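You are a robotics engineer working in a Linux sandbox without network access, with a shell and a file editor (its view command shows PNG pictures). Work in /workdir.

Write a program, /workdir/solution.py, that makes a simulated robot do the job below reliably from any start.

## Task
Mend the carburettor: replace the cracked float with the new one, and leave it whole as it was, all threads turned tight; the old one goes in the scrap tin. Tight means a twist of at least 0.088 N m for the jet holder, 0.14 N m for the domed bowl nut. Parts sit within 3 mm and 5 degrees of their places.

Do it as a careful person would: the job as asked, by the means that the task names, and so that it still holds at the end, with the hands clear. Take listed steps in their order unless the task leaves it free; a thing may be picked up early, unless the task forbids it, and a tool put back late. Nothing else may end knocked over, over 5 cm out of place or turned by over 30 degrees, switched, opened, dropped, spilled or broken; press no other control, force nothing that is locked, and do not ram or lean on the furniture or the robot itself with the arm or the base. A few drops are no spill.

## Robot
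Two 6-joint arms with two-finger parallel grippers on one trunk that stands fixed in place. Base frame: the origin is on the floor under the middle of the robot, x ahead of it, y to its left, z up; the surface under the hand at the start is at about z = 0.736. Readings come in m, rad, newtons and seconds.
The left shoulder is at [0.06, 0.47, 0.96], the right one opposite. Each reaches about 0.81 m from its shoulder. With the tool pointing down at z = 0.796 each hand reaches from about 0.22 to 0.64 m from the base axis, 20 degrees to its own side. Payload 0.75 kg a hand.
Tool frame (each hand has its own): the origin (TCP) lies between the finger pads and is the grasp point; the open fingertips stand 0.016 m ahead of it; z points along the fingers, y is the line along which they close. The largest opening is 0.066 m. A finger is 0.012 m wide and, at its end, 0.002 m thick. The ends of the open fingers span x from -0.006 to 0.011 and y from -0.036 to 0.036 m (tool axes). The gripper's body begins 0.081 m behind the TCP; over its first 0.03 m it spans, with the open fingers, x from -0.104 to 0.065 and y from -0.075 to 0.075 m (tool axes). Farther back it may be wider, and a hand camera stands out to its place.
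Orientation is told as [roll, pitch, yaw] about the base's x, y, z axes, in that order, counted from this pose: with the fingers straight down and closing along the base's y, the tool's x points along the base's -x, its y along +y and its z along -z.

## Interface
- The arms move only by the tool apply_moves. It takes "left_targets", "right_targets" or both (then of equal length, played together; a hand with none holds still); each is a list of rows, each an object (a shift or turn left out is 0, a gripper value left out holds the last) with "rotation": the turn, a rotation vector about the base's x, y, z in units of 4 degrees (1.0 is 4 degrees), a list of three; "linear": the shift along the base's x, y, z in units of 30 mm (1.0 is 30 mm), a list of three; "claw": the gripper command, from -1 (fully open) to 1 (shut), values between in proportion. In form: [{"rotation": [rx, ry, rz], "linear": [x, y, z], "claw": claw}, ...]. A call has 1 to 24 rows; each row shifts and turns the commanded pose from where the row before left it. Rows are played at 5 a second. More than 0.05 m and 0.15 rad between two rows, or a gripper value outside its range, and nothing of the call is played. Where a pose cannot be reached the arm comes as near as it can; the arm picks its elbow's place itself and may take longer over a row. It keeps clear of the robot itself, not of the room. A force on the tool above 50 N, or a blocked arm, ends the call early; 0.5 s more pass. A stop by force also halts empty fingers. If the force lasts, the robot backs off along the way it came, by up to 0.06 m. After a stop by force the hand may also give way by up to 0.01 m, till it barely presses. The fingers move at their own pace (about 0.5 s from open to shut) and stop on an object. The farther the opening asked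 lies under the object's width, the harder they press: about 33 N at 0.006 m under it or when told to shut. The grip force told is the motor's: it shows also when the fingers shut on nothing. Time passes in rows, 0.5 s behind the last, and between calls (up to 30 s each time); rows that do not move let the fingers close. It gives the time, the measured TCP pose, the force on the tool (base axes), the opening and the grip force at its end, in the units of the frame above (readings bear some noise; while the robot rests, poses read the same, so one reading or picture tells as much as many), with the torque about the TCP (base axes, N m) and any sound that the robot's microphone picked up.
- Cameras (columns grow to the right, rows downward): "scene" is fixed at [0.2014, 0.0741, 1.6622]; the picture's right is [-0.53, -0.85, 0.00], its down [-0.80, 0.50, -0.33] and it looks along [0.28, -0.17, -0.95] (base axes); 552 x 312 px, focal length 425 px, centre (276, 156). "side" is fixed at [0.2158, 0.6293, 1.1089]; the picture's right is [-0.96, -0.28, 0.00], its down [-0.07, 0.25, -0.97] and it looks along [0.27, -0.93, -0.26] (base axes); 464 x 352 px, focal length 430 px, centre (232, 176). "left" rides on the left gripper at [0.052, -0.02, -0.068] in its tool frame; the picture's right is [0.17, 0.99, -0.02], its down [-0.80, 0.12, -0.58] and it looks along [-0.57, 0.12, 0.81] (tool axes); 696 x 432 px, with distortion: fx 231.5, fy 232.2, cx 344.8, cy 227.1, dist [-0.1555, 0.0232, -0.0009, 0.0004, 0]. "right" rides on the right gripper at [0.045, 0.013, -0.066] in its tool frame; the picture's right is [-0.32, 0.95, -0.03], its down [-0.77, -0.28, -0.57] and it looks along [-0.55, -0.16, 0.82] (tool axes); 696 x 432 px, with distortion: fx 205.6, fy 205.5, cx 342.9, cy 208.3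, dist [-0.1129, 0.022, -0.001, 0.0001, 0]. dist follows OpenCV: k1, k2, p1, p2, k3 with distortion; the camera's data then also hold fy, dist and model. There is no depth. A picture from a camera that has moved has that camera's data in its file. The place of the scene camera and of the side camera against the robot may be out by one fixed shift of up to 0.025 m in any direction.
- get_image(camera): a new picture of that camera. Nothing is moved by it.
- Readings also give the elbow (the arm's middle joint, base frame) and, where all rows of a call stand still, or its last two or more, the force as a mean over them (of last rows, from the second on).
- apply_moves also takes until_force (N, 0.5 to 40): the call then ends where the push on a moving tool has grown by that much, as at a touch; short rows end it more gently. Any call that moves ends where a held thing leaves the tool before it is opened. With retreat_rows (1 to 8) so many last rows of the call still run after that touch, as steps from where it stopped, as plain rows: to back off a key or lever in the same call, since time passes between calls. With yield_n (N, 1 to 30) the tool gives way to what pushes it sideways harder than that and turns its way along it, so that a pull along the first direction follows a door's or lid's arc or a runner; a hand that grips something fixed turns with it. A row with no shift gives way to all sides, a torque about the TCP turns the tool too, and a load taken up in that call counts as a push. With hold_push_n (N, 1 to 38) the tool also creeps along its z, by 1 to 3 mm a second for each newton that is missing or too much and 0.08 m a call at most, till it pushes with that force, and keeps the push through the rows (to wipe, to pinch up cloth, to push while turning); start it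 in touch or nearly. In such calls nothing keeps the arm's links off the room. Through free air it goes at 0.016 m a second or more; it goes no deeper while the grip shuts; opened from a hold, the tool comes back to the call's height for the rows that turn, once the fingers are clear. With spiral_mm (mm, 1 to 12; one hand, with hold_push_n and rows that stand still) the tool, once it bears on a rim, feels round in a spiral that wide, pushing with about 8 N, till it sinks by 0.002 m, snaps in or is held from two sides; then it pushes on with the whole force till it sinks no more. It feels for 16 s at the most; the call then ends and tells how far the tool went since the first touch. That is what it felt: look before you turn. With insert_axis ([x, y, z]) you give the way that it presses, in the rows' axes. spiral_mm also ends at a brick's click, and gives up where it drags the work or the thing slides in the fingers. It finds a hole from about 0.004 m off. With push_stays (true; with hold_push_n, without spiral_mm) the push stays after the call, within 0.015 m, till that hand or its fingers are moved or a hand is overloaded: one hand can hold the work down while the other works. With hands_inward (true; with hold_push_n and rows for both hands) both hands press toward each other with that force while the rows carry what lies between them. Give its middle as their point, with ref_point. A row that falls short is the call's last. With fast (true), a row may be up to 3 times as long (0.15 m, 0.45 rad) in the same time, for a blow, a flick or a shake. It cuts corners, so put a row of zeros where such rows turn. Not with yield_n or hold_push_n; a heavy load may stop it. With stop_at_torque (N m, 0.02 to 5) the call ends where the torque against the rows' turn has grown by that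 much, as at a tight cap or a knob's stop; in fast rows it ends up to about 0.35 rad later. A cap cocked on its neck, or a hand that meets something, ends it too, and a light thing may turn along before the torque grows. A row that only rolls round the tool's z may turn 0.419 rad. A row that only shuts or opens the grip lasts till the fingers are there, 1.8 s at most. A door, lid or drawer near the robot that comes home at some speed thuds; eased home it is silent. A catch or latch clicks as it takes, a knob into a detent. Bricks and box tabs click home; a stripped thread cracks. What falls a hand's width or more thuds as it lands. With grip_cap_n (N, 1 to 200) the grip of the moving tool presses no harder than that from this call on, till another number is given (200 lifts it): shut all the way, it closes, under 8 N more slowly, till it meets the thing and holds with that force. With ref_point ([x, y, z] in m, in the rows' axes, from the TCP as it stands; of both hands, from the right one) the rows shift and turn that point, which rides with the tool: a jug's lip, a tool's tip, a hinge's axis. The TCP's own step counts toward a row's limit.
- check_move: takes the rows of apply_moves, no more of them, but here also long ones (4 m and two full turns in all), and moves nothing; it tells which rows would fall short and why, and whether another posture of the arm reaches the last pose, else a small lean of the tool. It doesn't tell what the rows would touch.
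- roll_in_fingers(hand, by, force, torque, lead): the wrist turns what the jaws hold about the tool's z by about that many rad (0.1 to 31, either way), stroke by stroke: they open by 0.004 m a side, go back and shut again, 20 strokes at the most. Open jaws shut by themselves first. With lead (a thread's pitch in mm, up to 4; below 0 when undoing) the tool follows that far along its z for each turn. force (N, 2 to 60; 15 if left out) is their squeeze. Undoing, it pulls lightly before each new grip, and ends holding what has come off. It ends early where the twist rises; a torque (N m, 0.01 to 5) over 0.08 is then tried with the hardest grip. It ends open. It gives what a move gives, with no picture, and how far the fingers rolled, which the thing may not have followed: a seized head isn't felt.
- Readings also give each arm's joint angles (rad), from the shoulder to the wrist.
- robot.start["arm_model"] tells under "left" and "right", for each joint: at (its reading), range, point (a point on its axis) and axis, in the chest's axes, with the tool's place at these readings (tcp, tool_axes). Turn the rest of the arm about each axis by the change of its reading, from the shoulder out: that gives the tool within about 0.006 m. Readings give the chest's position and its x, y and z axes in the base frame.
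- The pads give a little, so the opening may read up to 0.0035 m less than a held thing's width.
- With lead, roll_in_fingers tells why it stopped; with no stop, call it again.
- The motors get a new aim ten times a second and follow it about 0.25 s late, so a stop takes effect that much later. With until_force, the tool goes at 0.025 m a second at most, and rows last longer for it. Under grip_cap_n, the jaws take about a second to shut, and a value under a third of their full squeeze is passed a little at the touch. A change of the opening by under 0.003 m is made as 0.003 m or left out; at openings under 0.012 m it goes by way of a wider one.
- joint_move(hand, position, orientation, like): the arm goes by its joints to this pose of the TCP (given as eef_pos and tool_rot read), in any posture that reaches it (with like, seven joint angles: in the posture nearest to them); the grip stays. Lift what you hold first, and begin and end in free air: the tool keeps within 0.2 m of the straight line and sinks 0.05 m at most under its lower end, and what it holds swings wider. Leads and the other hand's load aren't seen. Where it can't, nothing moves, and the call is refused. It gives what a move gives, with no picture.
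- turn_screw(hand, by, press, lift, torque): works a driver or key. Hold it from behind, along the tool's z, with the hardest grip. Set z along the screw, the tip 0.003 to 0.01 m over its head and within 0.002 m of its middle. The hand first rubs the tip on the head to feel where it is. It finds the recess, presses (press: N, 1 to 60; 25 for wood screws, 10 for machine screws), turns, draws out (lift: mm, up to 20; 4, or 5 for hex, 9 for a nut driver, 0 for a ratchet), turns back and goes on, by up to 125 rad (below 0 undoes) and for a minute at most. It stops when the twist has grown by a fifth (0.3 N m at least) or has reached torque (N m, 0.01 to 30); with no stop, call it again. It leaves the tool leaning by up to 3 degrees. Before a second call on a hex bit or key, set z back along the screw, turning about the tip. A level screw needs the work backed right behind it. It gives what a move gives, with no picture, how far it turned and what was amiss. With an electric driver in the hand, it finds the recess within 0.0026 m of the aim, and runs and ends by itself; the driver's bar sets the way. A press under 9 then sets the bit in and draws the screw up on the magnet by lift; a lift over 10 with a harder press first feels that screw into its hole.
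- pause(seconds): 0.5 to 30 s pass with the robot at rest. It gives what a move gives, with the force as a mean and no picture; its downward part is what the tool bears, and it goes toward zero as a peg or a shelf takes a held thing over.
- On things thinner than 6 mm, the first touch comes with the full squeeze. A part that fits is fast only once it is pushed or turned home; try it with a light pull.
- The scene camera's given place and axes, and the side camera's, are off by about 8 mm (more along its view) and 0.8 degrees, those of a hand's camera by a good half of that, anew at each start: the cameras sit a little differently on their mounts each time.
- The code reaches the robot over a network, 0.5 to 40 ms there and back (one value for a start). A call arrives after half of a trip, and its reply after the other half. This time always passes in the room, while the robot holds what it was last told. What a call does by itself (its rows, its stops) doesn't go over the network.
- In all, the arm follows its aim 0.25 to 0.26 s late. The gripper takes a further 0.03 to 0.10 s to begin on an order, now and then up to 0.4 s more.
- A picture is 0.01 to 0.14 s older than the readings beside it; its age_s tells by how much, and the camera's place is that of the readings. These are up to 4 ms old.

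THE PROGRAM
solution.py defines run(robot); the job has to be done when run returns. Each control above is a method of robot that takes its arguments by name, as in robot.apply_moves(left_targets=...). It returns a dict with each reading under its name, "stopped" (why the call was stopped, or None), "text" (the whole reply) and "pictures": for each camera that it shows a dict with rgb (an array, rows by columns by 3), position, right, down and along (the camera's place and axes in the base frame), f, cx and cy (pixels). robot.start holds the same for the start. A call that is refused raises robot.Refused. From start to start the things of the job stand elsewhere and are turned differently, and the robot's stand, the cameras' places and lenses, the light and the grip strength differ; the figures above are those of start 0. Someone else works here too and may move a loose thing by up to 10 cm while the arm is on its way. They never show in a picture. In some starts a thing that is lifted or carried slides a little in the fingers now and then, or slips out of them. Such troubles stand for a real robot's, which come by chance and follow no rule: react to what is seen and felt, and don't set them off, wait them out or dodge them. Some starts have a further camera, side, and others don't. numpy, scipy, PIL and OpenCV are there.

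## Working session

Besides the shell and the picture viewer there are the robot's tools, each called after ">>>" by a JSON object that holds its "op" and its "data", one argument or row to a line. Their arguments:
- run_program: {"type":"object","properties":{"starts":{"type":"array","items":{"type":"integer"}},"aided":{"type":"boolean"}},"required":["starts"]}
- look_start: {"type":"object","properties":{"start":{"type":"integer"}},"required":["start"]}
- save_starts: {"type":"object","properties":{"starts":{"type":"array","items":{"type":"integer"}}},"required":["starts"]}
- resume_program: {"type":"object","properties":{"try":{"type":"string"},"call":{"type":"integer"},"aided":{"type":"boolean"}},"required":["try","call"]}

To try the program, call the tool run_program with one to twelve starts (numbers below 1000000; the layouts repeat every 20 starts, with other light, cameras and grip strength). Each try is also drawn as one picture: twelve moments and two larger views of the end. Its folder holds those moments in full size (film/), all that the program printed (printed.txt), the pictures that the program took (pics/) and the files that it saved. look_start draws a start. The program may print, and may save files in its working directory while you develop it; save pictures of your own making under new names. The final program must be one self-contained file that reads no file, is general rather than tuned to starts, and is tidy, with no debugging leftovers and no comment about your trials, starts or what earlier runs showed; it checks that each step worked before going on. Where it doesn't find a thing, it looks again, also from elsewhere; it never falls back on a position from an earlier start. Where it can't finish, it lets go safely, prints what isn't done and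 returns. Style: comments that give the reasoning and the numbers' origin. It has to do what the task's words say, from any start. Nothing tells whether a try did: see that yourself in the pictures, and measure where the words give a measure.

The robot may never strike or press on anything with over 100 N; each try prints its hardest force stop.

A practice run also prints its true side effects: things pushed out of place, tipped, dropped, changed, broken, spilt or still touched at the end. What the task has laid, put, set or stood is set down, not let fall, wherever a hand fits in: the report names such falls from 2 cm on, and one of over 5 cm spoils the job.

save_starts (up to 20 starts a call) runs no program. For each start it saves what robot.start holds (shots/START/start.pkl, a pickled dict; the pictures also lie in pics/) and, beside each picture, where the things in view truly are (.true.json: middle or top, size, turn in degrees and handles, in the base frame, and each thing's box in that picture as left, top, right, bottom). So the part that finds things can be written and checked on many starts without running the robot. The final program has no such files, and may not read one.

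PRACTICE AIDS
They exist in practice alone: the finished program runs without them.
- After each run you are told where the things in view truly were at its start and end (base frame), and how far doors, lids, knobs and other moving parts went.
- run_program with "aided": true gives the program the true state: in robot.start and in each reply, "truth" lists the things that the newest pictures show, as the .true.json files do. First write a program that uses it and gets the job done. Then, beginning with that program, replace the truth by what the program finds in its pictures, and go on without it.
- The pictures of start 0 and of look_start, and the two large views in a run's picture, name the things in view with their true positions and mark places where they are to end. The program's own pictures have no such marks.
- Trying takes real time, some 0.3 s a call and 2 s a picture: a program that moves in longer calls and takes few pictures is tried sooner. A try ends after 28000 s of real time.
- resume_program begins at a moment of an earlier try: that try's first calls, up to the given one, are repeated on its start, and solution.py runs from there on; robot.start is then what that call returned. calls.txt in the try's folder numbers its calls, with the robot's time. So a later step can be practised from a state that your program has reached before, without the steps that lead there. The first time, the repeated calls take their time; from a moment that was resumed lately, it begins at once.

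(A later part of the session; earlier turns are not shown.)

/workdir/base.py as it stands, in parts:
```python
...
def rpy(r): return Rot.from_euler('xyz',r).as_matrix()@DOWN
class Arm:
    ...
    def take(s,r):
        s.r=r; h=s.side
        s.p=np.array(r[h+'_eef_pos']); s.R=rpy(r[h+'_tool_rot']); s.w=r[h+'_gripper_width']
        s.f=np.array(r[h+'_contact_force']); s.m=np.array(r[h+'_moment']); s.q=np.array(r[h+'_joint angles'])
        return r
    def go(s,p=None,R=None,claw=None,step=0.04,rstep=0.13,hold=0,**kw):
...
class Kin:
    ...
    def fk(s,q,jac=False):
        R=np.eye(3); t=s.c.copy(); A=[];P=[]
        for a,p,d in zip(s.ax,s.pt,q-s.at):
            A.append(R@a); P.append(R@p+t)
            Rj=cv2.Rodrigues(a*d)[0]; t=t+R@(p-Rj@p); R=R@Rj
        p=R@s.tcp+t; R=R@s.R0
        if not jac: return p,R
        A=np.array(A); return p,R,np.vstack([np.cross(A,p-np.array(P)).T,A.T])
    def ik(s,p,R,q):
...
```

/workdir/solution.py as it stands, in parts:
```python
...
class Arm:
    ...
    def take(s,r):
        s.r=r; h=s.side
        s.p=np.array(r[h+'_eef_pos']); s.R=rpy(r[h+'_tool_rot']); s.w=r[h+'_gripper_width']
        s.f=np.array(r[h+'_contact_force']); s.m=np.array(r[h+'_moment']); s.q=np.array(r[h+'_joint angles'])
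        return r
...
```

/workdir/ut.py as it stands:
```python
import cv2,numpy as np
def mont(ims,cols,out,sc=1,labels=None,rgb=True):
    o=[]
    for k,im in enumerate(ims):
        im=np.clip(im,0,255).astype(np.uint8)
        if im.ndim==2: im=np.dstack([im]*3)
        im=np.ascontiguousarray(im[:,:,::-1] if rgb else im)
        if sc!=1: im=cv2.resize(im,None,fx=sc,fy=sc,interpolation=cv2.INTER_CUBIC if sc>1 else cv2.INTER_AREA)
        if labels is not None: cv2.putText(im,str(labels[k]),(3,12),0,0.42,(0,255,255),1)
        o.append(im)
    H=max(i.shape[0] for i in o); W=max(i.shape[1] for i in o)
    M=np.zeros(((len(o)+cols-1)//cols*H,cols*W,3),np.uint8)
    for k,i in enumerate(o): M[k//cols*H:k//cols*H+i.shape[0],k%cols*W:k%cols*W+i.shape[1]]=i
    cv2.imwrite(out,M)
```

```bash
cd /workdir; cat base.py > solution.py; cat >> solution.py <<'E'
def run(robot):
    np.set_printoptions(suppress=True,linewidth=200,precision=1)
    A=Arm(robot,'right'); L=Arm(robot,'left'); K=Kin(robot.start,'right')
    L.go([0.25,0.42,1.05])
    A.go([0.40,-0.06,0.95],rpy([0,0,0]),hold=3); q0=K.ik(A.cp,A.cR,A.q); qc=q0.copy()
    log=[]
    def mv(dq,n=1,hold=2):
        nonlocal qc
        rows=[]
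        for k in range(n):
            qc=qc+dq/n; p,R=K.fk(qc)
            rows.append({'linear':list((p-A.cp)/.03),'rotation':list(np.degrees(Rot.from_matrix(R@A.cR.T).as_rotvec())/4)}); A.cp,A.cR=p,R
        A.take(robot.apply_moves(right_targets=rows+[{'linear':[0,0,0]}]*hold))
        qm=K.ik(A.p,A.R,A.q); log.append(np.r_[qc-q0,qm-q0,A.f,A.m])
    for j,st in ((0,.001),(1,.003),(2,.002),(3,.001),(4,.001)):
        for sg in (-1,1,-1):
            for i in range(20):
                d=np.zeros(6); d[j]=sg*st; mv(d)
    for n in (1,6):
      for sg in (-1,1):
        for i in range(15): mv(np.array([.002,.005,-.005,.002,.002,.002])*sg,n)
    np.save('log.npy',log)
E
```

```text
(no output)
```

>>> {"op": "run_program", "data": {
  "starts": [0,5],
  "aided": true
}}

```text
start 0: the program ran to its end; ended at 444 s after 362 calls; force stops 0; side effects: none; picture: runs/005_start0/film.png
truly, at the start (base frame, m): carburettor body middle [0.418, -0.059, 0.809], turned -107.0 degrees; float middle [0.272, -0.254, 0.752], turned -121.0 degrees; float bowl middle [0.418, -0.059, 0.846], turned -107.0 degrees; red fibre washer middle [0.418, -0.059, 0.872], turned -107.0 degrees; domed bowl nut middle [0.418, -0.059, 0.881], turned -107.0 degrees; scrap tin top [0.491, 0.059, 0.74], turned -85.0 degrees; scrap tin middle [0.491, 0.059, 0.749], turned -85.0 degrees; carburettor parts board middle [0.321, -0.283, 0.744], turned -104.0 degrees
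truly, at the end (base frame, m): carburettor body middle [0.418, -0.059, 0.809], turned -107.0 degrees; float middle [0.272, -0.254, 0.752], turned -121.0 degrees; float bowl middle [0.418, -0.059, 0.846], turned -107.0 degrees; red fibre washer middle [0.418, -0.059, 0.872], turned -107.0 degrees; domed bowl nut middle [0.418, -0.059, 0.881], turned -107.0 degrees; scrap tin top [0.491, 0.059, 0.74], turned -85.0 degrees; scrap tin middle [0.491, 0.059, 0.749], turned -85.0 degrees; carburettor parts board middle [0.321, -0.283, 0.744], turned -104.0 degrees; carburettor leaflet middle [0.729, -0.12, 0.868], turned -101.0 degrees

start 5: the program ran to its end; ended at 442 s after 362 calls; force stops 0; side effects: none; picture: runs/005_start5/film.png
truly, at the start (base frame, m): carburettor body middle [0.318, -0.075, 0.809], turned -87.0 degrees; float middle [0.287, -0.24, 0.754], turned 175.0 degrees; float bowl middle [0.318, -0.075, 0.846], turned -87.0 degrees; red fibre washer middle [0.318, -0.075, 0.871], turned -87.0 degrees; domed bowl nut middle [0.318, -0.075, 0.88], turned -87.0 degrees; scrap tin top [0.383, 0.067, 0.742], turned -66.0 degrees; scrap tin middle [0.383, 0.067, 0.75], turned -66.0 degrees; carburettor parts board middle [0.318, -0.271, 0.746], turned -95.0 degrees; carburettor leaflet middle [0.668, -0.163, 0.871], turned -84.0 degrees
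truly, at the end (base frame, m): carburettor body middle [0.318, -0.075, 0.809], turned -87.0 degrees; float middle [0.287, -0.24, 0.754], turned 175.0 degrees; float bowl middle [0.318, -0.075, 0.846], turned -87.0 degrees; red fibre washer middle [0.318, -0.075, 0.871], turned -87.0 degrees; domed bowl nut middle [0.318, -0.075, 0.88], turned -87.0 degrees; scrap tin top [0.383, 0.067, 0.742], turned -66.0 degrees; scrap tin middle [0.383, 0.067, 0.75], turned -66.0 degrees; carburettor leaflet middle [0.668, -0.163, 0.871], turned -84.0 degrees; carburettor parts board middle [0.318, -0.271, 0.746], turned -95.0 degrees
```

```bash
cd /workdir; python3 -c "import matplotlib" ; cat >> ut.py <<'E'
def plot(series,W=1300,H=200,title=''):
    im=np.full((H,W,3),255,np.uint8); S=[np.asarray(s,float) for s in series]
    lo=min(np.nanmin(s) for s in S); hi=max(np.nanmax(s) for s in S)+1e-9
    cols=[(0,0,0),(220,0,0),(0,150,0),(0,0,220),(200,120,0),(150,0,150)]
    for s,c in zip(S,cols):
        p=np.c_[50+np.arange(len(s))/max(1,len(s)-1)*(W-55),H-6-(s-lo)/(hi-lo)*(H-12)]
        cv2.polylines(im,[(p*16).astype(np.int32)],False,c,1,cv2.LINE_AA,4)
    cv2.putText(im,'%.1f'%hi,(0,14),0,.4,(0,0,0)); cv2.putText(im,'%.1f'%lo,(0,H-4),0,.4,(0,0,0)); cv2.putText(im,title,(0,H//2),0,.4,(0,0,0)); im[-1]=180
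    return im
E
python3 -c "
from ut import *
a=np.load('runs/005_start0/log.npy')*1000; b=np.load('runs/005_start5/log.npy')*1000
mont([plot([a[:,j]*.3,a[:,6+j]-a[:,j],b[:,6+j]-b[:,j]],title='J%d'%(j+1),H=170) for j in range(6)],1,'pics/a.png')
"
```

```text
Traceback (most recent call last):
  File "<string>", line 1, in <module>
    import matplotlib
ModuleNotFoundError: No module named 'matplotlib'
```

View /workdir/pics/a.png

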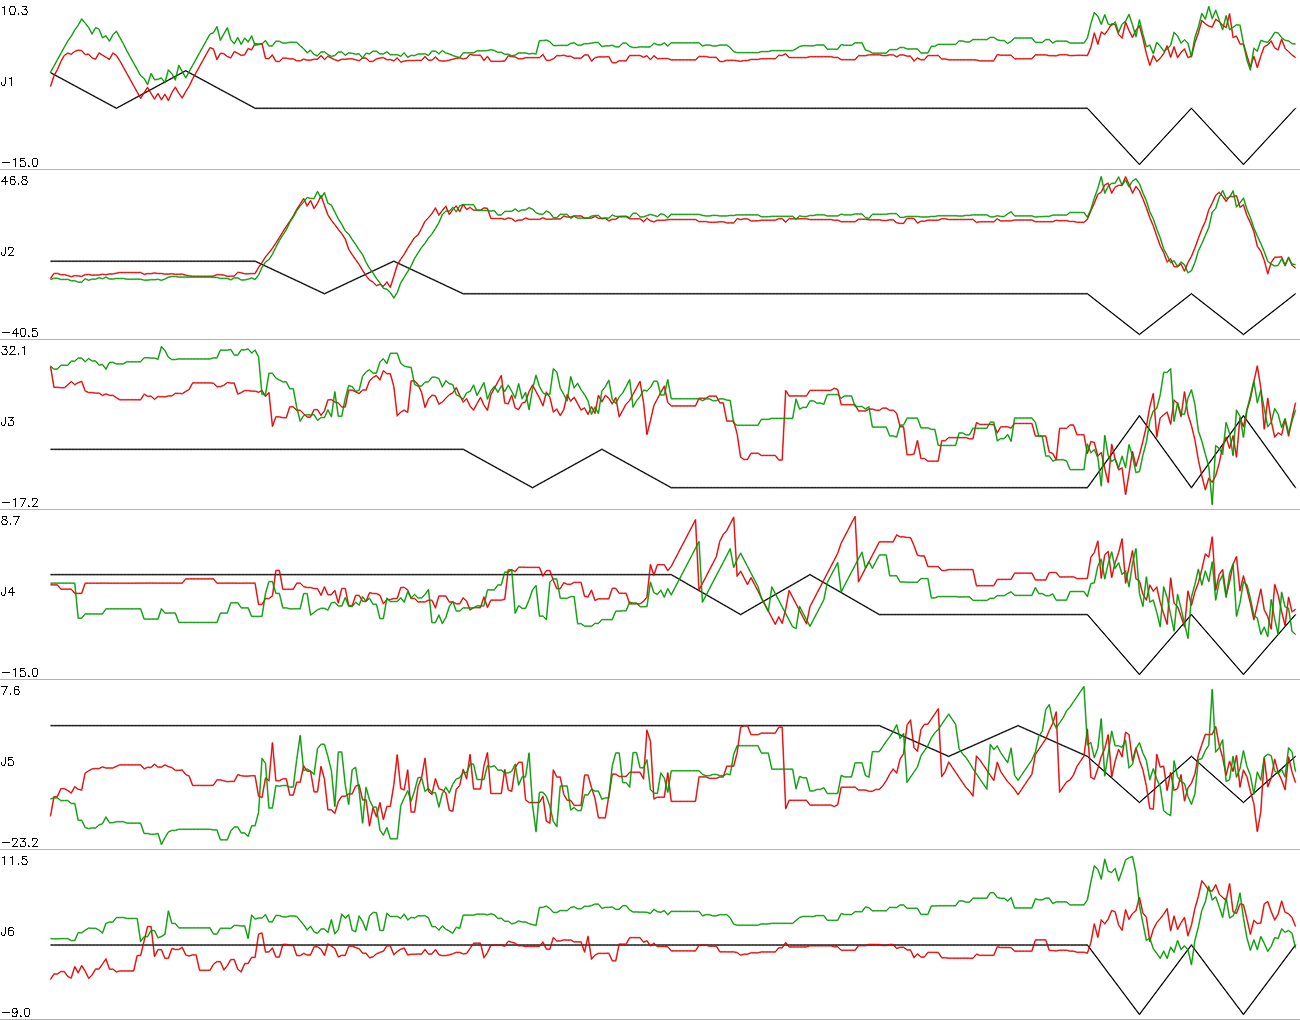

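```bash
cd /workdir; python3 -c "
from ut import *; from base import *
o=[]
for s in (0,5):
    K=Kin(pickle.load(open(f'shots/{s}/start.pkl','rb')),'right'); q0=K.ik(np.array([0.40,-0.06,0.95]),rpy([0,0,0]),K.at)
    a=np.load(f'runs/005_start{s}/log.npy'); B=Rot.from_rotvec([0,0,q0[0]]).as_matrix(); p0,R0=K.fk(q0)
    f=lambda q:np.r_[(K.fk(q0+q)[0]-p0)@B,Rot.from_matrix(K.fk(q0+q)[1]@R0.T).as_rotvec()@B]*1e3
    o.append((np.array([f(r[:6]) for r in a]),np.array([f(r[6:12]) for r in a]),a[:,12:15]@B))
sc=lambda x:(x-x.mean())/np.ptp(x)*6
mont([plot([sc(o[0][0][:,j]),(o[0][1]-o[0][0])[:,j],(o[1][1]-o[1][0])[:,j]],title='rad tan z rrad rtan rz'.split()[j],H=150) for j in range(6)]+[plot(o[0][2].T,H=150)],1,'pics/a.png')
"
```

```text
(no output)
```

View /workdir/pics/a.png

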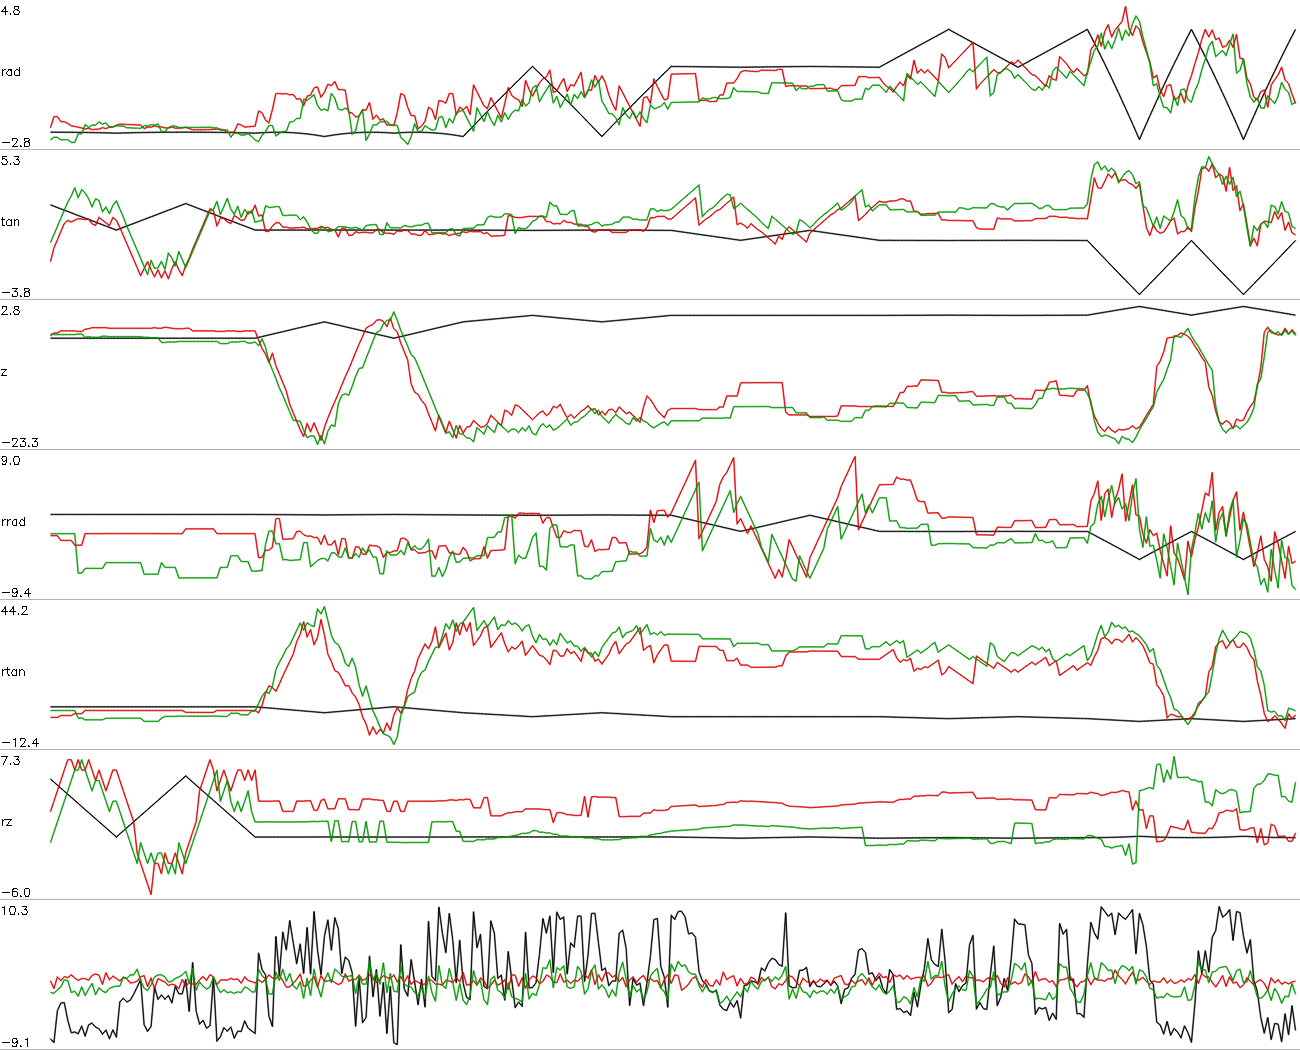

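```bash
cd /workdir; python3 -c "
from base import *
np.set_printoptions(suppress=True,linewidth=200,precision=0)
for s in (5,9):
    d=pickle.load(open(f'runs/004_start{s}/log.pkl','rb')); K=Kin(d['start'],'right'); qp=K.at
    for l in d['log']:
        r=l['read']; q=K.ik(np.array(r['right_eef_pos']),rpy(r['right_tool_rot']),r['right_joint angles']); qc=K.ik(l['cp'],l['cR'],q)
        B=Rot.from_rotvec([0,0,q[0]]).as_matrix()
        if s==5 or l['cp'][1]<-.2: print('r%.2f z%.2f'%(np.hypot(l['cp'][0]-.06,l['cp'][1]+.47),l['cp'][2]),'dq',(qc-qp)*1e3,'e',(q-qc)*1e3,'dp',(np.array(r['right_eef_pos'])-l['cp'])@B*1e3)
        qp=qc
" | tr -s ' ' | sed 's/\. / /g; s/\.\]/]/g'
```

```text
r0.47 z1.00 dq [ 319 417 -313 1 -115 321] e [ -1 -12 22 -4 -4 -5] dp [-4 -1 -1]
r0.45 z1.00 dq [ 94 -94 144 0 -50 94] e [-1 27 3 -5 -2 -4] dp [ 0 -1 -13]
r0.51 z1.00 dq [ -41 277 -446 -0 169 -41] e [ 3 -8 22 -4 -13 0] dp [-2 1 -3]
r0.49 z1.00 dq [-121 -90 152 -0 -62 -121] e [ 4 30 7 -5 -6 1] dp [ 1 1 -17]
r0.43 z1.00 dq [ 4 -241 374 0 -133 4] e [ 3 24 -1 -5 4 0] dp [ 0 0 -10]
r0.47 z0.96 dq [ 63 164 -114 0 -49 63] e [ 4 -14 17 -4 0 1] dp [-4 1 2]
r0.47 z0.94 dq [ 0 18 56 0 -74 -0] e [ 7 -12 5 -6 -2 5] dp [-1 2 4]
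r0.48 z0.94 dq [-26 29 -47 -0 18 -26] e [ 9 -11 18 -5 -8 8] dp [-3 3 -0]
r0.47 z0.94 dq [ 26 -33 37 0 -4 26] e [ 2 22 -0 -5 -5 1] dp [ 1 0 -10]
r0.46 z0.94 dq [ 27 -27 44 0 -17 27] e [ 3 29 -2 -5 3 -0] dp [ -1 0 -13]
r0.47 z0.94 dq [-27 32 -34 -0 2 -27] e [ 9 -3 17 -5 -3 8] dp [-4 3 -3]
r0.47 z0.96 dq [ 0 -18 -56 -0 74 -400] e [ 3 15 17 0 -6 9] dp [ -3 2 -12]
r0.47 z0.96 dq [ 0 0 -0 -0 0 -400] e [-2 16 14 7 -8 -2] dp [ -2 1 -12]
r0.47 z0.96 dq [ 0 -0 0 -0 -0 -400] e [-2 16 14 10 -2 -3] dp [ -3 1 -12]
r0.47 z0.96 dq [ -0 -0 0 1 -1 1599] e [ 3 15 15 -10 -3 3] dp [ -3 -0 -11]
r0.47 z0.96 dq [ -0 -0 0 -0 -0 400] e [ 6 16 9 -13 5 7] dp [ -3 0 -10]
r0.47 z0.96 dq [ -49 -108 182 127 -232 -890] e [ 6 25 5 -8 -3 9] dp [ -1 1 -14]
r0.47 z0.96 dq [ 92 239 -383 -229 476 134] e [ 4 -13 22 -5 -10 -1] dp [-3 1 0]
r0.47 z0.96 dq [-110 -43 72 261 -80 -122] e [ 7 24 11 -7 -6 10] dp [ -2 2 -15]
r0.47 z0.96 dq [ 141 -155 248 -343 -308 200] e [ 2 29 -1 -1 4 -4] dp [ -1 1 -13]
r0.39 z0.96 dq [-210 -190 264 184 19 -259] e [ 4 13 8 -7 -5 2] dp [-1 0 -7]
r0.33 z0.97 dq [-198 -217 253 -0 -36 -198] e [ 3 5 -3 -3 12 0] dp [-1 0 -1]
r0.33 z0.90 dq [ 0 103 135 0 -238 -0] e [ 1 -25 9 -4 1 -0] dp [-2 -0 6]
r0.34 z0.90 dq [-167 35 -45 -0 11 -167] e [ 1 -20 21 0 -8 -3] dp [-4 0 2]
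r0.27 z0.90 dq [ 140 -203 245 0 -43 140] e [ 0 -3 7 0 5 -3] dp [-3 0 -1]
r0.33 z0.85 dq [ 27 274 -136 0 -138 27] e [ -6 -31 27 -1 1 -9] dp [-8 -2 4]
r0.31 z0.81 dq [ -77 63 98 0 -161 -77] e [ -2 -31 13 -3 2 -4] dp [-2 -1 7]
r0.34 z0.81 dq [ -64 79 -133 -0 54 -64] e [ -3 -28 28 1 -9 -8] dp [-6 -1 4]
r0.28 z0.82 dq [ 143 -186 248 0 -62 143] e [ -7 -1 13 -0 -1 -11] dp [-5 -2 -2]
r0.33 z0.90 dq [ -2 -61 -278 -1 339 -602] e [ -6 5 17 13 1 -17] dp [-7 0 -6]
r0.39 z0.96 dq [-311 -113 148 182 66 -367] e [ 7 17 2 -8 -6 11] dp [ 0 1 -7]
r0.37 z0.96 dq [-293 -96 106 -0 -10 -293] e [ 3 15 -2 -2 3 7] dp [ 0 1 -5]
r0.37 z0.89 dq [ 0 94 130 0 -224 -0] e [ 4 -23 7 -2 -1 8] dp [-1 1 6]
r0.39 z0.89 dq [-136 69 -101 -0 31 -136] e [ 2 -18 21 0 -6 4] dp [-5 1 2]
r0.31 z0.89 dq [ 70 -219 301 0 -81 70] e [-4 5 3 4 4 -4] dp [-2 -1 -2]
r0.37 z0.84 dq [ 66 246 -140 0 -106 66] e [ -4 -22 25 3 -3 -4] dp [-7 -1 2]
r0.35 z0.80 dq [ -78 67 73 -0 -140 -78] e [ 0 -26 13 3 -2 1] dp [-1 0 7]
r0.39 z0.80 dq [ -33 89 -159 -0 70 -33] e [ -2 -23 29 3 -13 -1] dp [-6 -0 2]
r0.32 z0.81 dq [ 75 -204 301 0 -98 75] e [-5 6 10 4 -2 -6] dp [-5 -1 -4]
r0.37 z0.89 dq [ 36 -49 -276 -1 325 -563] e [ -8 8 25 11 -7 -11] dp [-8 -1 -9]
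```

```bash
mkdir -p /workdir/src; cd /workdir; cat > src/10_core.py <<'E'
import itertools

import cv2
import numpy as np
from scipy import ndimage
from scipy.linalg import block_diag
from scipy.optimize import least_squares
from scipy.spatial.transform import Rotation

UP = np.array([0.0, 0.0, 1.0])
FINGERS_DOWN = np.diag([-1.0, 1.0, -1.0])   # tool axes at roll = pitch = yaw = 0
MOVING = [0, 1, 3, 4, 5, 6]                 # the third of the seven listed joints is fixed
TIP = 0.016                                 # fingertips ahead of the TCP (robot's data)
FULL_OPENING = 0.066                        # robot's data


class Trouble(Exception):
    """A step that could not be done, even after its retries."""


def turn(vector):
    return cv2.Rodrigues(np.asarray(vector, float))[0]


def turn_between(start, end):
    return Rotation.from_matrix(end @ start.T).as_rotvec()


def norm(vector):
    return np.linalg.norm(vector, axis=-1)


def unit(vector):
    return vector / norm(vector)[..., None]


# ---------------------------------------------------------------- geometry

class Kinematics:
    """The chain described by robot.start["arm_model"], in the base frame."""

    def __init__(self, start, side):
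        model = start["arm_model"][side]
        chest, chest_axes = np.array(start["chest position"]), np.array(start["chest axes"])
        self.rest = np.array(model["at"])[MOVING]
        self.limits = np.array(model["range"])[MOVING]
        self.points = chest + np.array(model["point"])[MOVING] @ chest_axes
        self.axes = unit(np.array(model["axis"])[MOVING] @ chest_axes)
        self.tcp = chest + np.array(model["tcp"]) @ chest_axes
        self.tool = Rotation.from_matrix((np.array(model["tool_axes"]) @ chest_axes).T).as_matrix()
        self.shoulder = self.points[1]

    def chain(self, q):
        """TCP position, tool axes and Jacobian at the joint angles q."""
        R, t, axes, points = np.eye(3), np.zeros(3), [], []
        for axis, point, angle in zip(self.axes, self.points, q - self.rest):
            axes.append(R @ axis)
            points.append(R @ point + t)
            step = turn(axis * angle)
            t, R = t + R @ (point - step @ point), R @ step
        p, axes = R @ self.tcp + t, np.array(axes)
        return p, R @ self.tool, np.vstack([np.cross(axes, p - np.array(points)).T, axes.T])

    def pose(self, q):
        return self.chain(q)[:2]

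    def solve(self, p, R, seed):
        """Joint angles nearest to seed for a pose, or None where it is out of reach."""
        q = np.array(seed, float)
        for _ in range(40):
            at, axes, J = self.chain(q)
            error = np.r_[p - at, turn_between(axes, R)]
            if np.abs(error).max() < 1e-6:
                return q
            step = np.linalg.solve(J.T @ J + 1e-6 * np.eye(6), J.T @ error)
            q += step * min(1.0, 0.4 / np.abs(step).max())
            q[2] = max(q[2], 0.01)          # the elbow never bends backwards
        return None


class View:
    """A picture with its camera's place (C) and axes (columns of R: right, down, along)."""

    def __init__(self, picture):
        self.rgb = picture["rgb"]
        self.K = np.array([[picture["f"], 0, picture["cx"]],
                           [0, picture.get("fy", picture["f"]), picture["cy"]], [0, 0, 1.0]])
        self.dist = np.array(picture.get("dist", np.zeros(5)), float)
        self.C = np.array(picture["position"], float)
        axes = np.array([picture["right"], picture["down"], picture["along"]])
        self.R = Rotation.from_matrix(axes.T).as_matrix()

    def project(self, points):
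        """Pixels of points; those behind or far beside the lens land outside the picture."""
        local = (np.asarray(points) - self.C) @ self.R
        depth = np.maximum(local[..., 2], 1e-4)
        x, y = local[..., 0] / depth, local[..., 1] / depth
        k1, k2, p1, p2, k3 = self.dist
        r2 = np.minimum(x * x + y * y, 9.0)
        gain = 1 + r2 * (k1 + r2 * (k2 + r2 * k3))
        u = x * gain + 2 * p1 * x * y + p2 * (r2 + 2 * x * x)
        v = y * gain + p1 * (r2 + 2 * y * y) + 2 * p2 * x * y
        pixels = np.stack([u, v], -1) * np.diag(self.K)[:2] + self.K[:2, 2]
        return np.where((r2 < 9.0)[..., None], pixels, -1000.0)

    def undistort(self, pixels):
        pixels = np.array(pixels, float).reshape(-1, 1, 2)
        return cv2.undistortPointsIter(pixels, self.K, self.dist, None, None, (3, 60, 1e-9))[:, 0]

    def rays(self, pixels):
        flat = self.undistort(pixels)
        return unit(np.c_[flat, np.ones(len(flat))] @ self.R.T)

    def on_level(self, pixels, z):
        rays = self.rays(pixels)
        return self.C + rays * (z - self.C[2]) / rays[:, 2:]

E
cat > src/20_arm.py <<'E'

# ---------------------------------------------------------------- one arm

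class Arm:
    """One arm, moved in joint space so that each joint's friction can be allowed for.

    q, p and R are the true joint angles and tool pose: the readings plus the calibrated offsets.
    """

    # How far each joint trails its aim (rad): half the hysteresis seen when it is swept to and fro.
    PLAY = np.array([0.003, 0.014, 0.006, 0.003, 0.002, 0.002])
    # Joint travel (rad) that counts as one unit of cost in a fine correction; the sticky shoulder is spared.
    EASE = np.array([0.02, 0.004, 0.02, 0.008, 0.012, 0.03])

    def __init__(self, robot, side):
        self.robot, self.side = robot, side
        self.kin = Kinematics(robot.start, side)
        self.offsets = np.zeros(6)
        self.take(robot.start)
        self.aim = self.q.copy()            # what the motors are told, as joint angles
        self.slack = np.zeros(6)            # -1..1: on which side of its play each joint stands
        camera = View(robot.start["pictures"][side])
        self.mount = self.R.T @ (camera.C - self.p), self.R.T @ camera.R

    def take(self, reply):
        """Keep the readings of a reply."""
        read = {key[len(self.side) + 1:]: value for key, value in reply.items()
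                if key.startswith(self.side + "_")}
        coarse = np.array(read["joint angles"])[MOVING]
        # The pose is told to 0.1 mm, finer than the joint angles are.
        axes = Rotation.from_euler("xyz", read["tool_rot"]).as_matrix() @ FINGERS_DOWN
        fine = self.kin.solve(np.array(read["eef_pos"]), axes, coarse)
        self.motors = coarse if fine is None else fine
        self.q = self.motors + self.offsets
        self.p, self.R = self.kin.pose(self.q)
        self.width, self.squeeze = read["gripper_width"], read["grip_force"]
        self.force, self.moment = np.array(read["contact_force"]), np.array(read["moment"])
        self.reply = reply
        return reply

    def play(self, aims, opening=None, rest=1, **options):
        """Play one row for each aim (joint angles), then rest rows."""
        rows, (p, R) = [], self.kin.pose(self.aim)
        for aim in aims:
            p_next, R_next = self.kin.pose(aim)
            shift, rotation = p_next - p, turn_between(R, R_next)
            pure_roll = norm(shift) < 1e-3 and norm(np.cross(rotation, R[:, 2])) < 1e-3
            parts = int(max(norm(shift) / 0.048, norm(rotation) / (0.41 if pure_roll else 0.145))) + 1
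            rows += [{"linear": (shift / parts / 0.03).tolist(),
                      "rotation": (np.degrees(rotation) / parts / 4).tolist()} for _ in range(parts)]
            p, R = p_next, R_next
        rows += [{"linear": [0, 0, 0]} for _ in range(rest)]
        if opening is not None:
            rows[0]["claw"] = float(np.clip(1 - 2 * opening / FULL_OPENING, -1, 1))
        lag = self.aim - self.motors
        for first in range(0, len(rows), 24):
            targets = {self.side + "_targets": rows[first:first + 24]}
            if self.take(self.robot.apply_moves(**targets, **options))["stopped"]:
                self.aim = self.motors + lag
                return self.reply["stopped"]
        if len(aims):
            self.aim = aims[-1]
        return None

    def follow(self, path, **options):
        """Go through true joint angles; a joint that reverses first gets its play taken up."""
        aims, aim, last = [], self.aim, self.q
        for q in path:
            slack = np.clip(self.slack + (q - last) / (0.6 * self.PLAY), -1, 1)
            aim = aim + (q - last) + self.PLAY * (slack - self.slack)
            aims.append(aim)
            last, self.slack = q, slack
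        return self.play(aims, **options)

    def glide(self, p, R, pace=0.03, **options):
        """Go in a straight line, pace metres a row."""
        shift, rotation = p - self.p, turn_between(self.R, R)
        steps = int(max(norm(shift) / pace, norm(rotation) / 0.13)) + 1
        path = [self.q]
        for part in np.arange(1, steps + 1) / steps:
            path.append(self.kin.solve(self.p + part * shift, turn(part * rotation) @ self.R, path[-1]))
            if path[-1] is None:
                raise Trouble("the %s arm cannot reach %s" % (self.side, np.round(p, 3)))
        return self.follow(path[1:], **options)

    def nudge(self, shift, rotation, **options):
        """One small correction that puts position before orientation (0.2 mm weighs as 0.25 degrees)."""
        weight = np.repeat([1 / 0.0002, 1 / 0.0044], 3)
        J = self.kin.chain(self.q)[2] * weight[:, None]
        step = np.linalg.solve(J.T @ J + np.diag(self.EASE ** -2), J.T @ (np.r_[shift, rotation] * weight))
        self.slack = np.clip(self.slack + step / self.PLAY, -1, 1)
        return self.play([self.aim + step], **options)

    def settle(self, p, R, within=0.0005, tries=14):
        """Correct until the TCP is within that distance and the tool within 0.6 degrees."""
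        for n in range(tries):
            shift, rotation = p - self.p, turn_between(self.R, R)
            if norm(shift) < within and norm(rotation) < max(0.01, 8 * within):
                return n
            self.nudge(shift, 0.7 * rotation)
        return -1

    def attitude(self, place, spin=0.0, lean=0.0, sway=0.0):
        """Tool axes over a place: at spin 0 the fingers close across the arm; lean points them outward."""
        outward = unit((place - self.kin.shoulder) * [1, 1, 0])
        heading = np.arctan2(outward[1], outward[0])
        return turn(lean * np.cross(outward, UP) + sway * outward) @ turn(UP * (heading + spin)) @ FINGERS_DOWN

    def look(self):
        view = View(self.robot.get_image(camera=self.side)["pictures"][self.side])
        view.motors, view.width = self.motors, self.width
        view.C, view.R = self.p + self.R @ self.mount[0], self.R @ self.mount[1]
        return view

E
cat src/10_core.py src/20_arm.py > lib.py; cp lib.py solution.py; cat >> solution.py <<'E'
import pickle
def run(robot):
    np.set_printoptions(suppress=True,linewidth=200,precision=1)
    arms={s:Arm(robot,s) for s in ('right','left')}; out={}
    def park(a):
        p=np.array([.30,.50*(1 if a.side=='left' else -1),1.0]); a.glide(p,a.attitude(p))
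    for a in arms.values(): park(a)
    fixed={c:robot.get_image(camera=c) for c in robot.start['pictures'] if c in('scene','side')}
    for side,a in arms.items():
        m=1 if side=='right' else -1; V=[]
        for x,y,z,yaw,lean,sway in [(.36,-.42,.96,.3,0,0),(.42,-.34,.98,.5,.25,0),(.28,-.30,.95,.0,0,.2),(.36,-.25,.95,-.9,0,0),(.42,-.20,.96,.2,0,-.2),(.34,-.18,.95,1.4,0,0),(.34,-.16,.96,2.4,0,0),(.30,-.14,1.0,.8,-.2,0),(.40,-.08,.97,0,.3,0),(.28,-.04,.96,-.6,0,0),(.33,.0,.97,.5,.3,.15),(.30,.06,.98,-.1,.45,-.15)]:
            p=np.array([x,y*m,z]); o=p-a.kin.shoulder
            a.glide(p,a.attitude(p,yaw*m-np.arctan2(o[1],o[0]),lean,sway*m),rest=4); V.append(a.look().__dict__)
        for w in (.04,.02):
            a.play([],opening=w,rest=3); V.append(a.look().__dict__)
        a.play([],opening=.066)
        T={o['name']:o for o in robot.start['truth'] if 'centre' in o}
        c=np.array(T['domed bowl nut']['centre']); b=np.array(T['carburettor parts board' if m==1 else 'scrap tin']['centre'])
        for base,ds in ((c,[(0,0,.07),(0,0,.035),(0.02,0,.035),(0,0,.06)]),(b,[(0,0,.2),(0,0,.1),(0,0,.05),(0,0.003,.045),(0,0,.2)])):
            for d in ds:
                p=base+d
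                lean=next(l for l in np.arange(0,1.2,.05) if (q:=a.kin.solve(p,a.attitude(p,0,l),a.q)) is not None and q[2]>.3)
                R=a.attitude(p,0,lean); a.glide(p,R); e=(a.p-p)*1e3; er=turn_between(R,a.R)*57.3; n=a.settle(p,R)
                print(side,'lean %.2f'%lean,e,er,'n',n,(a.p-p)*1e3,turn_between(R,a.R)*57.3)
                if d[2] in(.035,.1,.05): V.append(a.look().__dict__)
        out[side]=V; park(a)
    pickle.dump(dict(start=robot.start,views=out,fixed=fixed),open('log.pkl','wb'))
E
```

```text
(no output)
```

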